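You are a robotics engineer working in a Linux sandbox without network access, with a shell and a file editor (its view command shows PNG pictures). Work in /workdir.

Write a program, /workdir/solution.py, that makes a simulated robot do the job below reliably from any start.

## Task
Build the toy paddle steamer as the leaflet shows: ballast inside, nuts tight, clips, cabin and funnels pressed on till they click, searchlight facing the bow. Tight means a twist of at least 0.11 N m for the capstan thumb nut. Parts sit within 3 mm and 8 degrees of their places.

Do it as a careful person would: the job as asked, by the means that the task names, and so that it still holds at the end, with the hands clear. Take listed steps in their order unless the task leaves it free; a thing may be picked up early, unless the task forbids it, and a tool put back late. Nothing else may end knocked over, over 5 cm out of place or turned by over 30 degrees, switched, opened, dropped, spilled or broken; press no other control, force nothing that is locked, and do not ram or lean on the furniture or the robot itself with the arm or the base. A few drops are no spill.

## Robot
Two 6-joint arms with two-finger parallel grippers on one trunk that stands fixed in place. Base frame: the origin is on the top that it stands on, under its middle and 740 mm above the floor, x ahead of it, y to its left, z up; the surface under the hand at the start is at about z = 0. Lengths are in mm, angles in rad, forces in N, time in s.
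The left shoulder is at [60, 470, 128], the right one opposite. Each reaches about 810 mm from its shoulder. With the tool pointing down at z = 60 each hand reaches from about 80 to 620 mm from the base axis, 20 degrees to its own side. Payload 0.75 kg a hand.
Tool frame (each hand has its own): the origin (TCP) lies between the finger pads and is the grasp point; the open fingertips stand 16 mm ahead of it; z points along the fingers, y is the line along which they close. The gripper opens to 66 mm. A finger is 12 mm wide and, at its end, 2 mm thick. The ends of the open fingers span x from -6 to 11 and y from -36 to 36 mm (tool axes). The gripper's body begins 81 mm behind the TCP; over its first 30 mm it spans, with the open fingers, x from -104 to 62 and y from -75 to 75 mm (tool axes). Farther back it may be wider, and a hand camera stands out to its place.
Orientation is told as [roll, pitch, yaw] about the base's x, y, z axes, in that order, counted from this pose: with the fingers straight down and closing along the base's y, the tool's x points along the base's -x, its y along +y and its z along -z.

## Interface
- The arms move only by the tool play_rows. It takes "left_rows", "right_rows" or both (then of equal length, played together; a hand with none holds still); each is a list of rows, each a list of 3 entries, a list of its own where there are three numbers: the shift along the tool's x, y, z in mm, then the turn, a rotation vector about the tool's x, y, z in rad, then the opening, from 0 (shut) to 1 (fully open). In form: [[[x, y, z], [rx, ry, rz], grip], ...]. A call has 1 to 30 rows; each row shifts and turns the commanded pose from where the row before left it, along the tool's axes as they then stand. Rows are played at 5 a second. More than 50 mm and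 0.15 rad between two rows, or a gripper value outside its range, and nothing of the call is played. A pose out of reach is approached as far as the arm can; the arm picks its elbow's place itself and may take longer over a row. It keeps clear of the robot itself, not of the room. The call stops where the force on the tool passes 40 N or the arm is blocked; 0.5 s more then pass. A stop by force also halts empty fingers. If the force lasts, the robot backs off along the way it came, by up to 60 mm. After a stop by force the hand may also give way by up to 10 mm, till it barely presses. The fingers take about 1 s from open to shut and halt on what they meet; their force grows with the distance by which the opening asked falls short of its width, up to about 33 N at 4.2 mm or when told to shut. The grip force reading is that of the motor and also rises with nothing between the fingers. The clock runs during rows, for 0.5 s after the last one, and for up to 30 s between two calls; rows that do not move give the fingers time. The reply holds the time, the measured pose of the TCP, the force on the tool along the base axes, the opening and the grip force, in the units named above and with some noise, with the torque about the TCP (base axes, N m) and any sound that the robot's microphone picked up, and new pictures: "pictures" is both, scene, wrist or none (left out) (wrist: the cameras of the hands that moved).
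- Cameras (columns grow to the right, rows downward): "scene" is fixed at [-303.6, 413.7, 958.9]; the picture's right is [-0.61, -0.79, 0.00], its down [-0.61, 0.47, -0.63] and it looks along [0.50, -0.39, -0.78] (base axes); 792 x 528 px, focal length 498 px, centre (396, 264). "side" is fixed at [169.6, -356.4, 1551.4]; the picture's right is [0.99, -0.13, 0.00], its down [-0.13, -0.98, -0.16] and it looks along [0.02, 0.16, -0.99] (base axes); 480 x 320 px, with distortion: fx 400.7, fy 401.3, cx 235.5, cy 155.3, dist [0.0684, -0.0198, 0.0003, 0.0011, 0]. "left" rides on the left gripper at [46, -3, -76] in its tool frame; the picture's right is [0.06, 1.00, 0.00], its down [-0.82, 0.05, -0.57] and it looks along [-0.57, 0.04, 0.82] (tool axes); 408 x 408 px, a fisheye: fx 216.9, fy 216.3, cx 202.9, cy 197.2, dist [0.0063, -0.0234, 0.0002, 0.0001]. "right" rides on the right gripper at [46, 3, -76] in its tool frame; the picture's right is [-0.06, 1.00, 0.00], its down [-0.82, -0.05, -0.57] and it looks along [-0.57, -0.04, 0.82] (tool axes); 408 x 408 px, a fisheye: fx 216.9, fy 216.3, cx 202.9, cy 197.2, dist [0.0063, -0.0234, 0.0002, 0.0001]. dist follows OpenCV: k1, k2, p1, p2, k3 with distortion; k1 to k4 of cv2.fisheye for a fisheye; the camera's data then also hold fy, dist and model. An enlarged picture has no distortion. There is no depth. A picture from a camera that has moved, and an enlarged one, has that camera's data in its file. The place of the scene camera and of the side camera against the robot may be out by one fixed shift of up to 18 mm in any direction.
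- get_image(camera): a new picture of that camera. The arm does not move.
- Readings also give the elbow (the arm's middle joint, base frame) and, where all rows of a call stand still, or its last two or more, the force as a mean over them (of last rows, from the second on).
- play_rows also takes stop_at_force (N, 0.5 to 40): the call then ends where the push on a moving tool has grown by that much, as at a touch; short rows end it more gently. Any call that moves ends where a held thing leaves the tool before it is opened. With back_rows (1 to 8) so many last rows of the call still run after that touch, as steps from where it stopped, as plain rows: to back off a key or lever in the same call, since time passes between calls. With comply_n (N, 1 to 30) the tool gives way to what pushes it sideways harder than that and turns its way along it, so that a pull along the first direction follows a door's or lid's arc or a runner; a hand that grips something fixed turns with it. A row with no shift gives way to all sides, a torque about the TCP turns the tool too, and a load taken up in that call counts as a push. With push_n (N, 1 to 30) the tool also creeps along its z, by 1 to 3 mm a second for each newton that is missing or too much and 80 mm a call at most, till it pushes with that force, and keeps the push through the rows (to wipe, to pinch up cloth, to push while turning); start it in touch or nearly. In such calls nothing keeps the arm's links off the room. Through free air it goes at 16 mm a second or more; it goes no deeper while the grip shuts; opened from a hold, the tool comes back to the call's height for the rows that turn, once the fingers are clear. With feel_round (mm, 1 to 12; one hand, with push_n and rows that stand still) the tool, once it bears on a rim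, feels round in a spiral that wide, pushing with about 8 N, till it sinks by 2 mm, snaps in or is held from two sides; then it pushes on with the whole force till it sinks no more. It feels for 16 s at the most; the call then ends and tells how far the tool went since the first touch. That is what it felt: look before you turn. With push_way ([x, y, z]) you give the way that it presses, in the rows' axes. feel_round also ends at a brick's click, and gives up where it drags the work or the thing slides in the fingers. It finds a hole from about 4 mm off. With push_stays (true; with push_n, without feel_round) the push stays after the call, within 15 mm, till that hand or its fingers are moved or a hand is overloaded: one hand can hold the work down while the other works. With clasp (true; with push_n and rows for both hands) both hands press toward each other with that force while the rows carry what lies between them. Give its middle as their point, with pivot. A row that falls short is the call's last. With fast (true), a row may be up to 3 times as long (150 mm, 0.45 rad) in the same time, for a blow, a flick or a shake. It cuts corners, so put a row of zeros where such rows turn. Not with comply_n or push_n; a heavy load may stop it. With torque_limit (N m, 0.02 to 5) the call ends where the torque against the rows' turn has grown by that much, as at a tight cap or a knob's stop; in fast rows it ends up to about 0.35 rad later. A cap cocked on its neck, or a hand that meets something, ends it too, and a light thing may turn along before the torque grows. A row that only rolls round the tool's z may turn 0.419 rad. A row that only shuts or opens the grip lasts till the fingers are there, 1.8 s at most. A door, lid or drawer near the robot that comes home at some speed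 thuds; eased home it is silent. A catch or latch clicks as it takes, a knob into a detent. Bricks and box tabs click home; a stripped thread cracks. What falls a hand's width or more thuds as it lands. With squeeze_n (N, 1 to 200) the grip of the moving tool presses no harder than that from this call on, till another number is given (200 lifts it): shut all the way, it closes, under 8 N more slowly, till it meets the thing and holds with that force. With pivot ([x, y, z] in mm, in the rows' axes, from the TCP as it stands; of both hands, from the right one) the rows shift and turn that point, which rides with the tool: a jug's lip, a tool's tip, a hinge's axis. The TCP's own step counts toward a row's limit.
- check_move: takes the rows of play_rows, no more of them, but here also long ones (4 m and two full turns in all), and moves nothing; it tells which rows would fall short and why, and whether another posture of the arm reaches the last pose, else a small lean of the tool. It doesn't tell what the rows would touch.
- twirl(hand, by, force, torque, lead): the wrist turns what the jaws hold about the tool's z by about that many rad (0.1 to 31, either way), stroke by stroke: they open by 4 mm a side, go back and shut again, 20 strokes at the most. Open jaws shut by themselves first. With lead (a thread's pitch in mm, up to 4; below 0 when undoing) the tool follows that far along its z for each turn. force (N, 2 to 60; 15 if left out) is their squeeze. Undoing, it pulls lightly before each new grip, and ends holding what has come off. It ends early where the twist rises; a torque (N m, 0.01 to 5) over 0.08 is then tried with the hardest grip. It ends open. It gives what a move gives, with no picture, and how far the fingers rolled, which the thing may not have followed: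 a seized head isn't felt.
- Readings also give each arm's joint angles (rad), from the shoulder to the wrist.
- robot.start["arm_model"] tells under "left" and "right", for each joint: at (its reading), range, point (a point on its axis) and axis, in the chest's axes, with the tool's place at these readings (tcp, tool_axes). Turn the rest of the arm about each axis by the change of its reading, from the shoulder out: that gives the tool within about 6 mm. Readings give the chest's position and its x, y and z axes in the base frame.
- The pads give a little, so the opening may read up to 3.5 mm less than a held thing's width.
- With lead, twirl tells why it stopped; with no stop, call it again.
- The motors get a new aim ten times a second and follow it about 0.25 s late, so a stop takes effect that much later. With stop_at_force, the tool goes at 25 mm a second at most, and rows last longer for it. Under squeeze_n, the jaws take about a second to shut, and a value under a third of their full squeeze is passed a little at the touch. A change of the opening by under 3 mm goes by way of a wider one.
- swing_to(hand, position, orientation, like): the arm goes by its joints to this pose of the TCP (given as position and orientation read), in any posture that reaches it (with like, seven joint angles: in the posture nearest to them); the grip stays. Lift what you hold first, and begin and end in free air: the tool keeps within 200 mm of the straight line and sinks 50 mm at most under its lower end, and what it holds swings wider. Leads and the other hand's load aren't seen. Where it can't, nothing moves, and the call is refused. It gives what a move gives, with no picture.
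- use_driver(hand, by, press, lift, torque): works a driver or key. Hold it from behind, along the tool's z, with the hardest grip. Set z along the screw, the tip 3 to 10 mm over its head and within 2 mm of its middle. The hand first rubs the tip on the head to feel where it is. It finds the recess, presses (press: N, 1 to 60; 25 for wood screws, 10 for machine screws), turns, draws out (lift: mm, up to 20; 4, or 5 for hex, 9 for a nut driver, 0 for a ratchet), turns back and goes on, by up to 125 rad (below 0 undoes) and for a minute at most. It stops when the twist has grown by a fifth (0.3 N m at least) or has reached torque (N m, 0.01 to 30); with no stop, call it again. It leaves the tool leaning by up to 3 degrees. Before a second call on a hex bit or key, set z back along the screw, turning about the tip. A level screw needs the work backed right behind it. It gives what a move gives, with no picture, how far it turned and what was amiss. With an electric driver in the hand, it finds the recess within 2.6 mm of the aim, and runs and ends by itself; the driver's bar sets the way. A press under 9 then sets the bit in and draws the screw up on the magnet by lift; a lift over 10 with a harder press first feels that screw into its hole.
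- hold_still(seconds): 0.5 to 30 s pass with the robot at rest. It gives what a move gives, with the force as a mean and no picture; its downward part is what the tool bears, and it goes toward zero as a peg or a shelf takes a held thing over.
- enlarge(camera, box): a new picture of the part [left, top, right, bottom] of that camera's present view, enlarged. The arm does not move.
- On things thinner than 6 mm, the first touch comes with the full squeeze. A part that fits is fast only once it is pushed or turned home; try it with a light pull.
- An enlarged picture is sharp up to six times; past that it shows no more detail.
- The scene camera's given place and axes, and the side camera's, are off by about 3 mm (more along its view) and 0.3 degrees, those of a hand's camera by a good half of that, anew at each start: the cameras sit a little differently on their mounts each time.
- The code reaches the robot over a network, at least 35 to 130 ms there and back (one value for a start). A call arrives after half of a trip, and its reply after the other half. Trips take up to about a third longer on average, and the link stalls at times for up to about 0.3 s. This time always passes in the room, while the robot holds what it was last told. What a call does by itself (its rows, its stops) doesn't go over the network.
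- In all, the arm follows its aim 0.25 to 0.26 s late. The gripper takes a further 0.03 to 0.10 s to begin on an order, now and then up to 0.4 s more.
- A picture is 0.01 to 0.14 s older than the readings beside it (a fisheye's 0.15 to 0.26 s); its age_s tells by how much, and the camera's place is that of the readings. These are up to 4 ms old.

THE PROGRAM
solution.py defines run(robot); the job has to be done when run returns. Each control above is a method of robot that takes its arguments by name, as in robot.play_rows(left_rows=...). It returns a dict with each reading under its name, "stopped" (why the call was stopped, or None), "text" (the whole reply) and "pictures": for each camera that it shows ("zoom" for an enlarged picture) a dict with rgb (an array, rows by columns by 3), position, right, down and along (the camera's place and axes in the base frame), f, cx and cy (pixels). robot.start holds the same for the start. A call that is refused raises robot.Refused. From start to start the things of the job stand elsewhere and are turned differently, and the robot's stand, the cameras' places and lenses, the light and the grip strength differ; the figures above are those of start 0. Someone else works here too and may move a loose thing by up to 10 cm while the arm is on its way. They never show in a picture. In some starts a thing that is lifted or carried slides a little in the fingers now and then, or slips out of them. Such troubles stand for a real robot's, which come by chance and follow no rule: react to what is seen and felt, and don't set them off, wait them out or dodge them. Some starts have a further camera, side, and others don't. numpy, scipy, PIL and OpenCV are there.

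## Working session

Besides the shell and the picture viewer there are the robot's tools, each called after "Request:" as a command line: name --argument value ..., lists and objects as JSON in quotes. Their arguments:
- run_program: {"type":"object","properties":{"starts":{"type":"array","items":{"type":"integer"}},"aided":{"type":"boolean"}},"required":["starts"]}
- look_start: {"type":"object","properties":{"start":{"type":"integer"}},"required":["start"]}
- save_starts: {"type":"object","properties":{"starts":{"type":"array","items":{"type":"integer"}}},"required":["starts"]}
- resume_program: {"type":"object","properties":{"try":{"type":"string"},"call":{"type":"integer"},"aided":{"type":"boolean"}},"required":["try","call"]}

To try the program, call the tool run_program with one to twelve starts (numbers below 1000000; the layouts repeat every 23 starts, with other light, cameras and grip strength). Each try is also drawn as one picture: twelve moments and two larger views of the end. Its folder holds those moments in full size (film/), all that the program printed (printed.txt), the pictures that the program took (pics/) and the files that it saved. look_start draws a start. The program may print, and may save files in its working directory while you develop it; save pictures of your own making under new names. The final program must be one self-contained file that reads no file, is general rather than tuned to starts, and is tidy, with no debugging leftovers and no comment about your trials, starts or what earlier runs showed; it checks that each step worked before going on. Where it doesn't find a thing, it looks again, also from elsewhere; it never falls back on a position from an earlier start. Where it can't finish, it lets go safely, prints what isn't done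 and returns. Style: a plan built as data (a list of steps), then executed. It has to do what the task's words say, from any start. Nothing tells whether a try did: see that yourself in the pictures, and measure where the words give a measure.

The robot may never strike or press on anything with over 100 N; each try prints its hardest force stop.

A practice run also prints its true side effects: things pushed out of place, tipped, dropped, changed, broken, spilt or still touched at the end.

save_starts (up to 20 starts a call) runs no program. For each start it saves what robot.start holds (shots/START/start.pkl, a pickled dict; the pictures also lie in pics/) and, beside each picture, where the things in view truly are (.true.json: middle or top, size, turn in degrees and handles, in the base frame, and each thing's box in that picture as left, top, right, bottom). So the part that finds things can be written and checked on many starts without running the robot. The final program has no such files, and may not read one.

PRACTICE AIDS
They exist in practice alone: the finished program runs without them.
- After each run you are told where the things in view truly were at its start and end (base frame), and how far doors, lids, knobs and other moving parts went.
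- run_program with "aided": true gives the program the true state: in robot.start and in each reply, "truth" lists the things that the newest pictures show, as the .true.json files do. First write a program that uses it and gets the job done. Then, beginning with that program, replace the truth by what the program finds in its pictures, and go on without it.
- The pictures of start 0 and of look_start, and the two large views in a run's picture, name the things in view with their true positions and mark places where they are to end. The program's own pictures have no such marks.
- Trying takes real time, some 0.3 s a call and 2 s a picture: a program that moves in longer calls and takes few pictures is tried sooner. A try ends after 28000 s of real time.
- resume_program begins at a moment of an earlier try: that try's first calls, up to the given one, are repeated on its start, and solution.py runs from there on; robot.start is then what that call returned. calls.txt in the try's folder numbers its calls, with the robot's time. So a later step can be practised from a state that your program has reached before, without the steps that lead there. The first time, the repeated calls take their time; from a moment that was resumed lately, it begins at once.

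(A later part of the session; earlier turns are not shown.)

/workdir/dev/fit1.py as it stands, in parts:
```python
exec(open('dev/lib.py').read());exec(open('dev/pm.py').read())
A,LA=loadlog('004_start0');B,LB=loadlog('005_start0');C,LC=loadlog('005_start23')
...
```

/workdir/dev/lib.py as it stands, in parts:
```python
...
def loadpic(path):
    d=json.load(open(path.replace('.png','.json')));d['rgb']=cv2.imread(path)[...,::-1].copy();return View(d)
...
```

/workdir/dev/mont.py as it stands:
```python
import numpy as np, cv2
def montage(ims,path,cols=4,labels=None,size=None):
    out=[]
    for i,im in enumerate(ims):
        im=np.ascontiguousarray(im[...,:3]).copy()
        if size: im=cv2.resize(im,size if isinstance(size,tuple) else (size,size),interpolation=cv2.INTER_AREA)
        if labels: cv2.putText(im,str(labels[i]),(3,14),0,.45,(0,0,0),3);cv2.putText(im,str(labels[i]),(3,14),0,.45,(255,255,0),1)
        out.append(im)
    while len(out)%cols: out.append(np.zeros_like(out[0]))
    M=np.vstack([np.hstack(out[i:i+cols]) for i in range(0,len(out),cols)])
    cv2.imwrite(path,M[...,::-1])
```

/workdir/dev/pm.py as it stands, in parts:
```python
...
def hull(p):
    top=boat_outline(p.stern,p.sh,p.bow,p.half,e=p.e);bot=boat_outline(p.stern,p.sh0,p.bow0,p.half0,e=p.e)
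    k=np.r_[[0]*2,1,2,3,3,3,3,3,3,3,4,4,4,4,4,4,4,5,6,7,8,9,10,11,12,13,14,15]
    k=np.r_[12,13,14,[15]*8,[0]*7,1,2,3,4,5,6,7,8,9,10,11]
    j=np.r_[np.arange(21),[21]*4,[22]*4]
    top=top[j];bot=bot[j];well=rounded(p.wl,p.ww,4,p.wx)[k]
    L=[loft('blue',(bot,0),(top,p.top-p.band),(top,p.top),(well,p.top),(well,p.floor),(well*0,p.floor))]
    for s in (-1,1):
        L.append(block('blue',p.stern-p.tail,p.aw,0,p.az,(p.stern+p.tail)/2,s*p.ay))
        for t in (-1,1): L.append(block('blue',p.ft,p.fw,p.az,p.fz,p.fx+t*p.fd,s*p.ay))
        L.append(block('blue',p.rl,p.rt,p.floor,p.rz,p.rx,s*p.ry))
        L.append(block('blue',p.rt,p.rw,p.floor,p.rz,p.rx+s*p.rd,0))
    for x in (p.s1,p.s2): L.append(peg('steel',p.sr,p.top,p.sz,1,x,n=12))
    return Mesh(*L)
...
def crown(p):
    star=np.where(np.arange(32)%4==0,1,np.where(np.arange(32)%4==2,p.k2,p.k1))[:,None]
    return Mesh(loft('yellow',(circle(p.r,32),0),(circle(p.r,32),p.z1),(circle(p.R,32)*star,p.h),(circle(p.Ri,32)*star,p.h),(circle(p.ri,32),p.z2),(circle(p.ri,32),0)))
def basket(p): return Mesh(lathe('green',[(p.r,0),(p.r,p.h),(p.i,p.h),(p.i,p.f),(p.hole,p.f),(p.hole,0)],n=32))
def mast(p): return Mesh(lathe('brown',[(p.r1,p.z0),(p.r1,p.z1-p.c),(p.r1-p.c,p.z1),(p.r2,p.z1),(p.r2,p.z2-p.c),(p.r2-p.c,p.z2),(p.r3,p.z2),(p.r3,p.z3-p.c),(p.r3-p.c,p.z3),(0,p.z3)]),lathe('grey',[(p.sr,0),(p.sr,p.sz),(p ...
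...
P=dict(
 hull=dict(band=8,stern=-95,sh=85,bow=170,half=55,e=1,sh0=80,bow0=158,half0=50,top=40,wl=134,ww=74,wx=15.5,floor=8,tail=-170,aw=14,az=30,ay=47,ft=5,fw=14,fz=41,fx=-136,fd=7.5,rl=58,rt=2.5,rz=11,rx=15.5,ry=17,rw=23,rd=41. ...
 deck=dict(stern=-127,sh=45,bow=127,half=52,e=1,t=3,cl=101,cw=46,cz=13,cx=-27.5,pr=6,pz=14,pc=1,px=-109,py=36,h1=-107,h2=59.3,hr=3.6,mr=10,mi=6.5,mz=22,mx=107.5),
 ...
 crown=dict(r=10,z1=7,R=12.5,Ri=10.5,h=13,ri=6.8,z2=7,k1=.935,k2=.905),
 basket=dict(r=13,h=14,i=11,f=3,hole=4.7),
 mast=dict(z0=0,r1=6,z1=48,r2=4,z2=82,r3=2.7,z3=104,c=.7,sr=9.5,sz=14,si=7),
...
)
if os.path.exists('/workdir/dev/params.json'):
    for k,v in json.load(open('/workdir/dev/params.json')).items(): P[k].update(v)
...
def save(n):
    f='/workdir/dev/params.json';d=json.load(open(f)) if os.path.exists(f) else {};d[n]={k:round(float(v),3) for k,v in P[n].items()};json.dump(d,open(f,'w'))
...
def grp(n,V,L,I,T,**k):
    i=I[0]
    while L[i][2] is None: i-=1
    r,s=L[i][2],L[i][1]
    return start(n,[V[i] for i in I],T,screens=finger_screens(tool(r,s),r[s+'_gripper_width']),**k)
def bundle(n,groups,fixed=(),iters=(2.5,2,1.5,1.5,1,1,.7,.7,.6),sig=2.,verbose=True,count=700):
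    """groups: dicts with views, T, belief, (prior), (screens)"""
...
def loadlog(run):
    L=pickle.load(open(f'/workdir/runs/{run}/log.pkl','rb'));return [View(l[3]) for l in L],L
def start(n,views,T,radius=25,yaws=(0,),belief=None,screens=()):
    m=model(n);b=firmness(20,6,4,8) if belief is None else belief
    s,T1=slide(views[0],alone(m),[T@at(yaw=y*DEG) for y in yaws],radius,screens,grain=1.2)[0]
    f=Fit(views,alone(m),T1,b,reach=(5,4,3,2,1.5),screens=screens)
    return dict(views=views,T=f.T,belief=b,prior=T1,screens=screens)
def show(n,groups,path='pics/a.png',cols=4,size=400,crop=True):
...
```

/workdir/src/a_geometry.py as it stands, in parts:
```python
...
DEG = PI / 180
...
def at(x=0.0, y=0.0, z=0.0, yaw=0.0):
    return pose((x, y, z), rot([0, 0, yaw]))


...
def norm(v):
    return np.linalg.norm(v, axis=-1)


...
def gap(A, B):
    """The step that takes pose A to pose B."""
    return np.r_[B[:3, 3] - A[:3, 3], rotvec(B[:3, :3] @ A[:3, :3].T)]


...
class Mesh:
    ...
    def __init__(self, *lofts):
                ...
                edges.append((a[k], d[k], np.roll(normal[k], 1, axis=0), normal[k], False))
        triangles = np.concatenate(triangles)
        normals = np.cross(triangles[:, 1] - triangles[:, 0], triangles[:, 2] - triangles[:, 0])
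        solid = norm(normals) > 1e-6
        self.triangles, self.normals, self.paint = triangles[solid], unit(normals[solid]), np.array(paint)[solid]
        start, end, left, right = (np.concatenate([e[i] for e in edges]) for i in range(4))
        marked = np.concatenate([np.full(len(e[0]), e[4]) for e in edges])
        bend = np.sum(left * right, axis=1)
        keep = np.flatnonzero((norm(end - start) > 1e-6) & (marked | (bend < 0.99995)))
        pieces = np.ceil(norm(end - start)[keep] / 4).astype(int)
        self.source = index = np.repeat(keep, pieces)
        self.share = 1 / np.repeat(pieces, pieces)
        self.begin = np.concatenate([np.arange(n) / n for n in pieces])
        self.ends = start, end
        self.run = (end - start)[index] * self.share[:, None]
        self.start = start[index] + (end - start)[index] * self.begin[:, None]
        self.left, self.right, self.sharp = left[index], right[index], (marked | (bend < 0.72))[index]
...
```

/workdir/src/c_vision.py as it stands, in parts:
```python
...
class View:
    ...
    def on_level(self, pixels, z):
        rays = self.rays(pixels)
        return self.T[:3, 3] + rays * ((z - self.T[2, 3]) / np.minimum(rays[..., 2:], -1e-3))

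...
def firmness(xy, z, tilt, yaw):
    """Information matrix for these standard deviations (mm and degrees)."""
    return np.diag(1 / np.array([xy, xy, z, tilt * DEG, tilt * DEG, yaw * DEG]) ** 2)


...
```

View /workdir/pics/a.png

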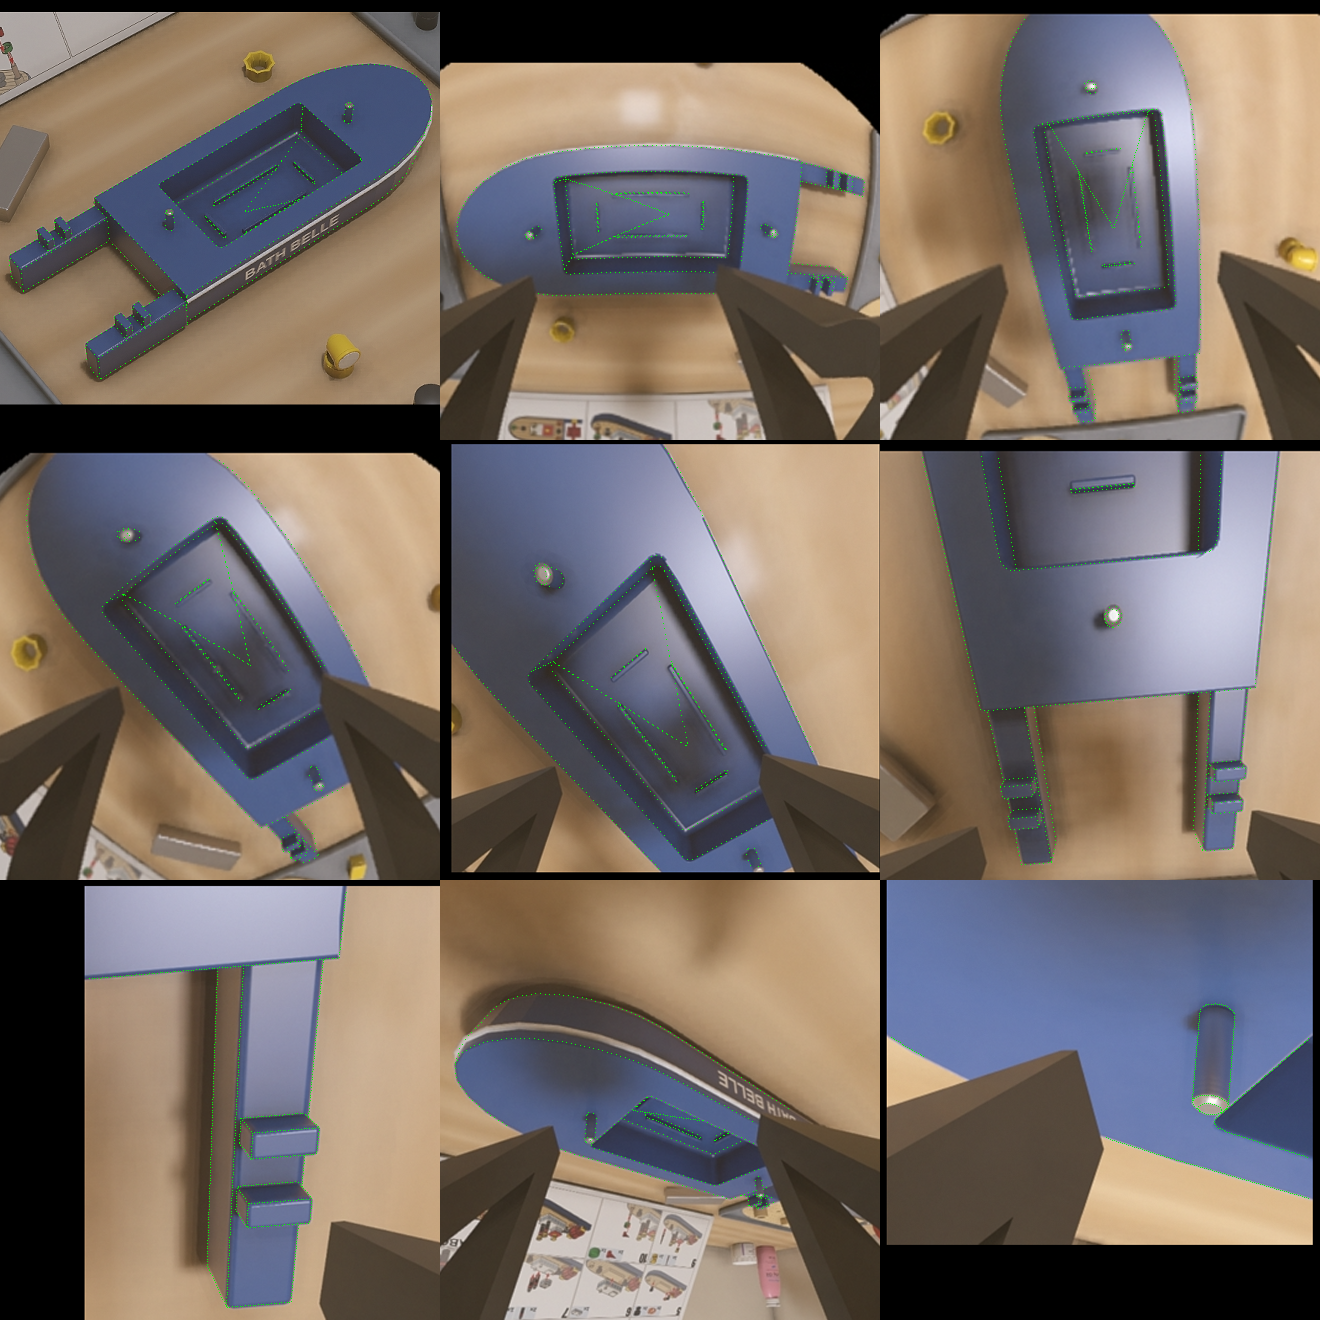

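```bash
cd /workdir; python3 - <<'EOF'
s=open('src/a_geometry.py').read()
s=s.replace("keep = np.flatnonzero((norm(end - start) > 1e-6) & (marked | (bend < 0.99995)))","faced = (norm(end - start) > 1e-6) & (norm(left) > 0.5) & (norm(right) > 0.5)\n        keep = np.flatnonzero(faced & (marked | (bend < 0.99995)))")
open('src/a_geometry.py','w').write(s)
s=open('dev/pm.py').read()
s=s.replace("(bot,0),(top,p.top-p.band)","(bot,p.z0),(top,p.top-p.band)").replace("p.aw,0,p.az","p.aw,p.a0,p.az").replace("hull=dict(band=8,","hull=dict(z0=4,a0=5.5,band=8,")
open('dev/pm.py','w').write(s)
import json
d=json.load(open('dev/params.json'));h=d['hull']
for k in ('top','floor','az','fz','rz','sz'): h[k]+=5.6
h.update(top=40,rt=2.5,floor=6,rz=9);json.dump(d,open('dev/params.json','w'))
EOF
cat > dev/fit3.py <<'EOF'
exec(open('dev/lib.py').read());exec(open('dev/pm.py').read())
A,LA=loadlog('004_start0');B,LB=loadlog('005_start0');C,LC=loadlog('005_start23')
def sc(i):
    v=loadpic(f'runs/002_start0/pics/00{i}_zoom.png');v.T[:3,3]-=[4.2,1.8,12.4];return v
ALL=[]
def do(n,T,scs,hs,fixed=(),ys=(0,),rad=18,z0=None,sy=(0,),it=(1.5,1.5,1,1,.7,.7,.5,.5)):
    G=[start(n,[sc(i)],T if z0 is None else z0,radius=8 if z0 is None else 25,yaws=sy,belief=firmness(20,1,.3,2)) for i in scs]
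    for h in hs:
        V,L,I=h[:3];G.append(grp(n,V,L,I,T if len(h)<4 else h[3],yaws=ys,radius=rad,belief=firmness(20,6,2,3)))
    for _ in range(2): bundle(n,G,fixed=fixed,verbose=_,iters=it)
    print('   z/tilt',[(gap(T,g['T'])*[1,1,1,57.3,57.3,57.3])[2:5].round(1).tolist() for g in G])
    for g in G: g['n']=n;g['views']=g['views'][-1:]
    ALL.extend([g for g in G if not any(g['views'][0] is v for v in C)]);return G
if __name__=='__main__':
  if sys.argv[1]=='1':
    do('crown',at(383,-176,0,-23*DEG),[6,5],[(A,LA,[3],at(522,-451,0,-162*DEG)),(B,LB,[6]),(C,LC,[6])],fixed=('h',))
    do('basket',at(540,-507),[8],[(A,LA,[5]),(B,LB,[8]),(C,LC,[8])],fixed=('r',))
    do('house',at(400,-594,0,-145*DEG),[8],[(A,LA,[7]),(C,LC,[10])],fixed=('l',))
    do('roof',at(249,-512,4,83*DEG),[8],[(A,LA,[11]),(B,LB,[16]),(C,LC,[16])],fixed=('l','z2'))
    do('pennant',at(279,-422,4,176*DEG)@at(12),[8],[(A,LA,[13]),(B,LB,[18]),(C,LC,[18])],fixed=('r','t'))
    do('ring',at(200,-317,11),[8],[(A,LA,[15]),(B,LB,[20]),(C,LC,[20])])
    do('light',at(131,-44,0,170*DEG),[6],[(A,LA,[19]),(B,LB,[24]),(C,LC,[24])])
    show(None,ALL,cols=6,size=300)
EOF
python3 dev/fit3.py 1
```

```text
crown r=10.54(0.05) z1=12.00(0.06) R=11.36(0.06) Ri=11.34(0.06) ri=6.96(0.04) z2=8.26(0.07) k1=1.04(0.01) k2=1.13(0.01) | support [0.9, 0.9, 0.75, 0.9, 0.9]
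   z/tilt [[-0.1, -0.1, -0.2], [-0.2, -0.1, -0.3], [-4.9, -8.6, 6.2], [-0.2, -0.3, -1.0], [-1.3, -0.2, -1.0]]
basket h=12.23(0.06) i=11.18(0.03) f=1.85(0.09) hole=4.26(0.05) | support [0.84, 0.95, 0.97, 0.97]
   z/tilt [[-0.4, 0.2, 0.2], [0.2, -1.9, -2.3], [3.9, 0.5, -1.2], [3.4, 0.5, -1.2]]
house h=28.70(0.09) i=30.09(0.06) | support [0.83, 0.93, 0.8]
   z/tilt [[-0.1, -0.0, 0.1], [-4.2, -2.2, -1.8], [-5.4, 1.2, 2.2]]
roof pl=29.58(0.16) z0=7.87(0.07) z1=11.17(0.06) r=6.90(0.03) c=-0.06(0.04) | support [0.72, 0.93, 0.95, 0.94]
   z/tilt [[-0.9, 0.3, 0.1], [-5.0, -1.6, -1.2], [-4.8, -1.0, 0.7], [-5.0, -1.2, 0.8]]
pennant h=17.53(0.21) i=2.87(0.04) f0=2.17(0.19) f1=16.69(0.24) l=28.83(0.24) f2=9.97(0.62) | support [0.93, 0.97, 0.98, 0.97]
   z/tilt [[0.0, -0.0, -0.1], [0.4, -0.4, -1.3], [-4.8, -0.6, 0.8], [-5.8, -0.4, 0.8]]
ring R=10.05(0.07) r=3.76(0.03) | support [0.94, 1.01, 0.99, 0.75]
   z/tilt [[0.0, -0.0, -0.0], [-0.4, -0.0, -0.9], [3.7, 0.5, -0.9], [-7.8, -0.3, 0.8]]
light x0=-10.28(0.10) r0=3.88(0.13) r1=8.36(0.05) x1=-5.15(0.14) x2=8.06(0.09) r2=9.45(0.08) x3=10.44(0.10) r3=8.48(0.17) z=20.93(0.16) r=10.21(0.07) h=10.68(0.16) rb=10.37(0.07) h2=13.70(0.20) | support [0.82, 0.93, 0.96, 0.95]
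   z/tilt [[-0.0, -0.0, -0.1], [1.1, 1.4, -1.3], [4.3, -2.0, 0.1], [3.4, -2.3, 0.0]]
```

View /workdir/pics/a.png

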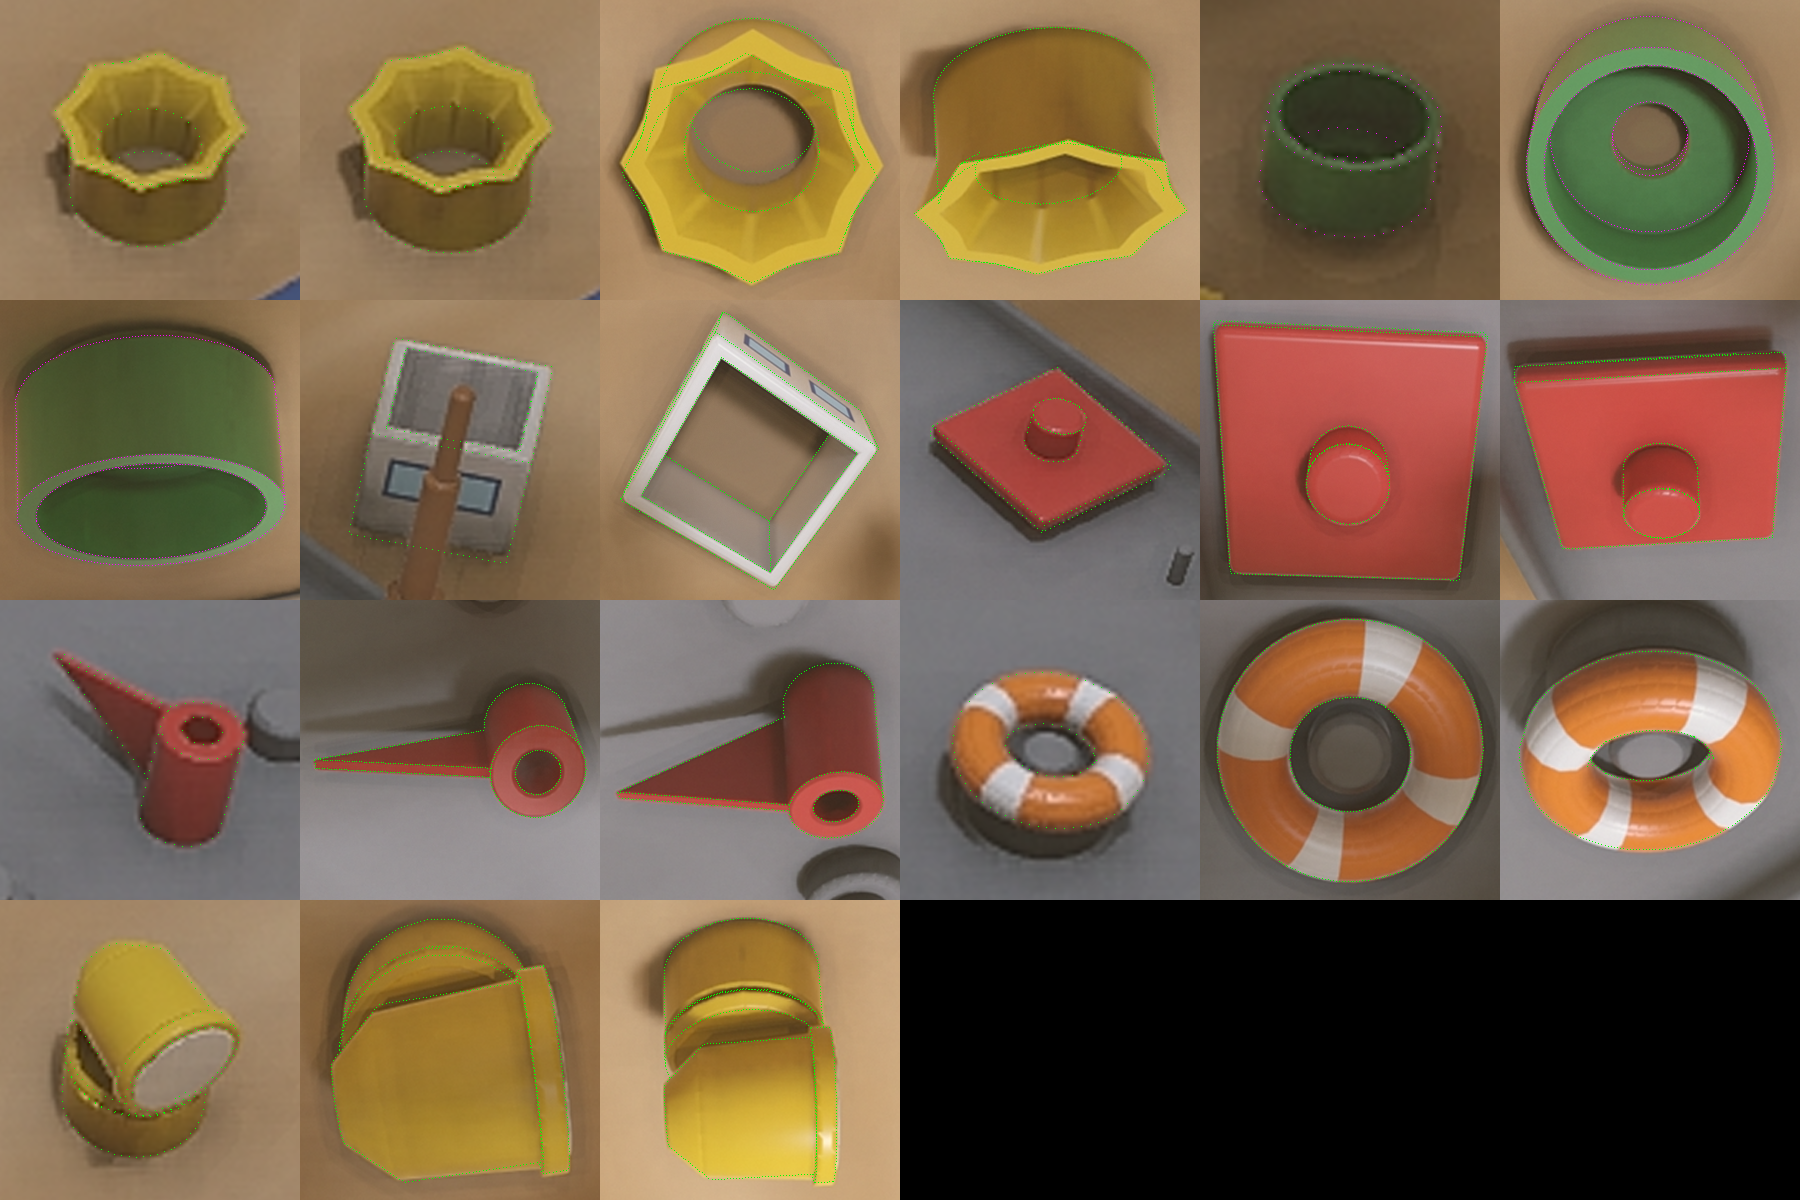

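```bash
cd /workdir; python3 - <<'EOF'
s=open('dev/pm.py').read()
s=s.replace("star=np.where(np.arange(32)%4==0,1,np.where(np.arange(32)%4==2,p.k2,p.k1))","star=np.where(np.arange(32)%4==2,1,np.where(np.arange(32)%4==0,p.k2,p.k1))")
s=s.replace("[(p.r,0),(p.r,p.h),(p.i,p.h),(p.i,p.f),(p.hole,p.f),(p.hole,0)]","[(p.r,p.z0),(p.r,p.h),(p.i,p.h),(p.i,p.f),(p.hole,p.f),(p.hole,p.z1)]").replace("basket=dict(r=13,","basket=dict(z0=1.7,z1=1.7,r=13,")
open('dev/pm.py','w').write(s)
EOF
cat > dev/fit4.py <<'EOF'
__name__='x';exec(open('dev/fit3.py').read())
do('basket',at(540,-507),[8],[(A,LA,[5]),(B,LB,[8]),(C,LC,[8])],fixed=('r','h'))
do('house',at(400,-594,0,-145*DEG),[8],[(A,LA,[7]),(C,LC,[10])],fixed=('l','h'))
do('roof',at(249,-512,4,83*DEG),[8],[(A,LA,[11]),(B,LB,[16]),(C,LC,[16])],fixed=('l','z2','pl'))
do('pennant',at(279,-422,4,176*DEG)@at(12),[8],[(A,LA,[13]),(B,LB,[18]),(C,LC,[18])],fixed=('r','t'))
do('ring',at(200,-317,11),[8],[(A,LA,[15]),(B,LB,[20])])
do('light',at(131,-44,0,170*DEG),[6],[(A,LA,[19]),(B,LB,[24]),(C,LC,[24])])
ALL.clear()
do('crown',at(383,-176,0,-23*DEG),[6],[(A,LA,[3],at(522,-451,0,-162*DEG)),(B,LB,[6]),(C,LC,[6])],fixed=('h',));del ALL[0]
it=(4,3,3,2,2,1.5,1,1,.7,.5)
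do('deck',at(390,263,4,-PI/2),[7],[(A,LA,[32]),(A,LA,[34,35]),(A,LA,[36,37])],fixed=('stern','bow'),it=it)
v=sc(8);print(v.on_level([[100,105],[252,318],[321,277]],np.array([32,4,4])[:,None].T.T) if 0 else [v.on_level(u,z) for u,z in [([100,88],32),([252,316],4),([321,275],4)]],sc(7).on_level([636,478],24))
c=v.on_level([98,88],32)
do('cabin',at(c[0],c[1],0,-100*DEG),[8],[(B,LB,[1]),(B,LB,[3]),(C,LC,[1]),(C,LC,[3])],ys=range(-12,13,3),sy=range(-12,13,3),it=it)
do('mast',at(340,-509,4),[8],[(A,LA,[9]),(B,LB,[12,13,14]),(C,LC,[12,13,14])],fixed=('z3','z0'),it=it);ALL[-1]['views']=[B[12]]
f=v.on_level([252,316],4)
do('funnel',at(f[0],f[1],4),[8],[(A,LA,[17]),(B,LB,[22]),(C,LC,[22])],it=it)
do('clip',at(297,175,4,65*DEG),[7],[(A,LA,[43]),(A,LA,[45])],fixed=('l',))
do('ballast',at(410,42,0,124*DEG),[6],[(A,LA,[49])],fixed=('l',))
do('wheel',at(270,329,4,33*DEG),[7],[(A,LA,[39]),(A,LA,[41])],fixed=('ya',),it=it)
for n in 'basket house roof pennant ring light crown deck cabin mast funnel clip ballast wheel'.split(): save(n)
show(None,ALL,cols=6,size=300)
EOF
python3 dev/fit4.py | grep -v z/tilt | sed 's/([0-9.]*)//g'
```

```text
basket z0=1.80 z1=4.43 i=11.17 f=3.57 hole=4.36 | support [0.84, 0.96, 0.97, 0.97]
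house i=29.91 | support [0.85, 0.93, 0.86]
roof z0=7.78 z1=11.09 r=6.91 c=-0.03 | support [0.73, 0.93, 0.94, 0.94]
pennant h=17.53 i=2.87 f0=2.17 f1=16.69 l=28.83 f2=9.97 | support [0.93, 0.97, 0.98, 0.97]
ring R=10.06 r=3.78 | support [0.94, 1.01, 0.99]
light x0=-10.28 r0=3.88 r1=8.36 x1=-5.15 x2=8.06 r2=9.45 x3=10.44 r3=8.48 z=20.93 r=10.21 h=10.68 rb=10.37 h2=13.70 | support [0.82, 0.93, 0.96, 0.95]
crown r=10.51 z1=8.19 R=12.81 Ri=10.42 ri=6.63 z2=9.05 k1=0.92 k2=0.88 | support [0.84, 0.96, 0.94, 0.93]
deck sh=44.55 half=52.42 e=1.05 t=0.46 cl=99.56 cw=46.53 cz=11.99 cx=-28.65 pr=5.62 pz=12.42 pc=0.01 px=-108.95 py=35.17 h1=-106.95 h2=58.15 hr=3.36 mr=10.15 mi=6.38 mz=17.37 mx=107.42 | support [0.94, 0.87, 0.86, 0.88]
[array([ 558.71, -369.62,   32.  ]), array([ 341.14, -320.53,    4.  ]), array([ 341.76, -383.95,    4.  ])] [ 54.71 227.33  24.  ]
cabin l=106.78 w=54.17 h=31.73 bl=28.67 bz=39.92 bx=-28.01 pr=5.29 pz=44.10 pc=-0.09 px=35.74 py=16.97 gl=11.17 gh=13.53 gx=-0.37 gd=16.84 gz=19.03 | support [0.81, 0.89, 0.89, 0.75, 0.81]
mast r1=5.92 z1=49.29 r2=3.95 z2=81.33 r3=2.57 c=-0.01 sr=9.99 sz=12.75 si=6.85 | support [0.84, 0.88, 0.94, 0.92]
funnel r=8.62 b0=45.54 b1=56.34 z1=65.73 c=-0.09 r2=5.69 z2=74.20 c2=-0.05 | support [0.9, 0.89, 0.92, 0.9]
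clip w=16.10 z=11.06 h=14.13 t=3.18 | support [0.88, 0.98, 0.99]
ballast w=30.10 h=14.40 | support [0.91, 0.94]
wheel y0=22.07 y1=22.05 Ri=20.63 R=29.70 yh=37.81 rh=6.87 ra=0.02 | support [0.88, 0.92, 0.83]
```

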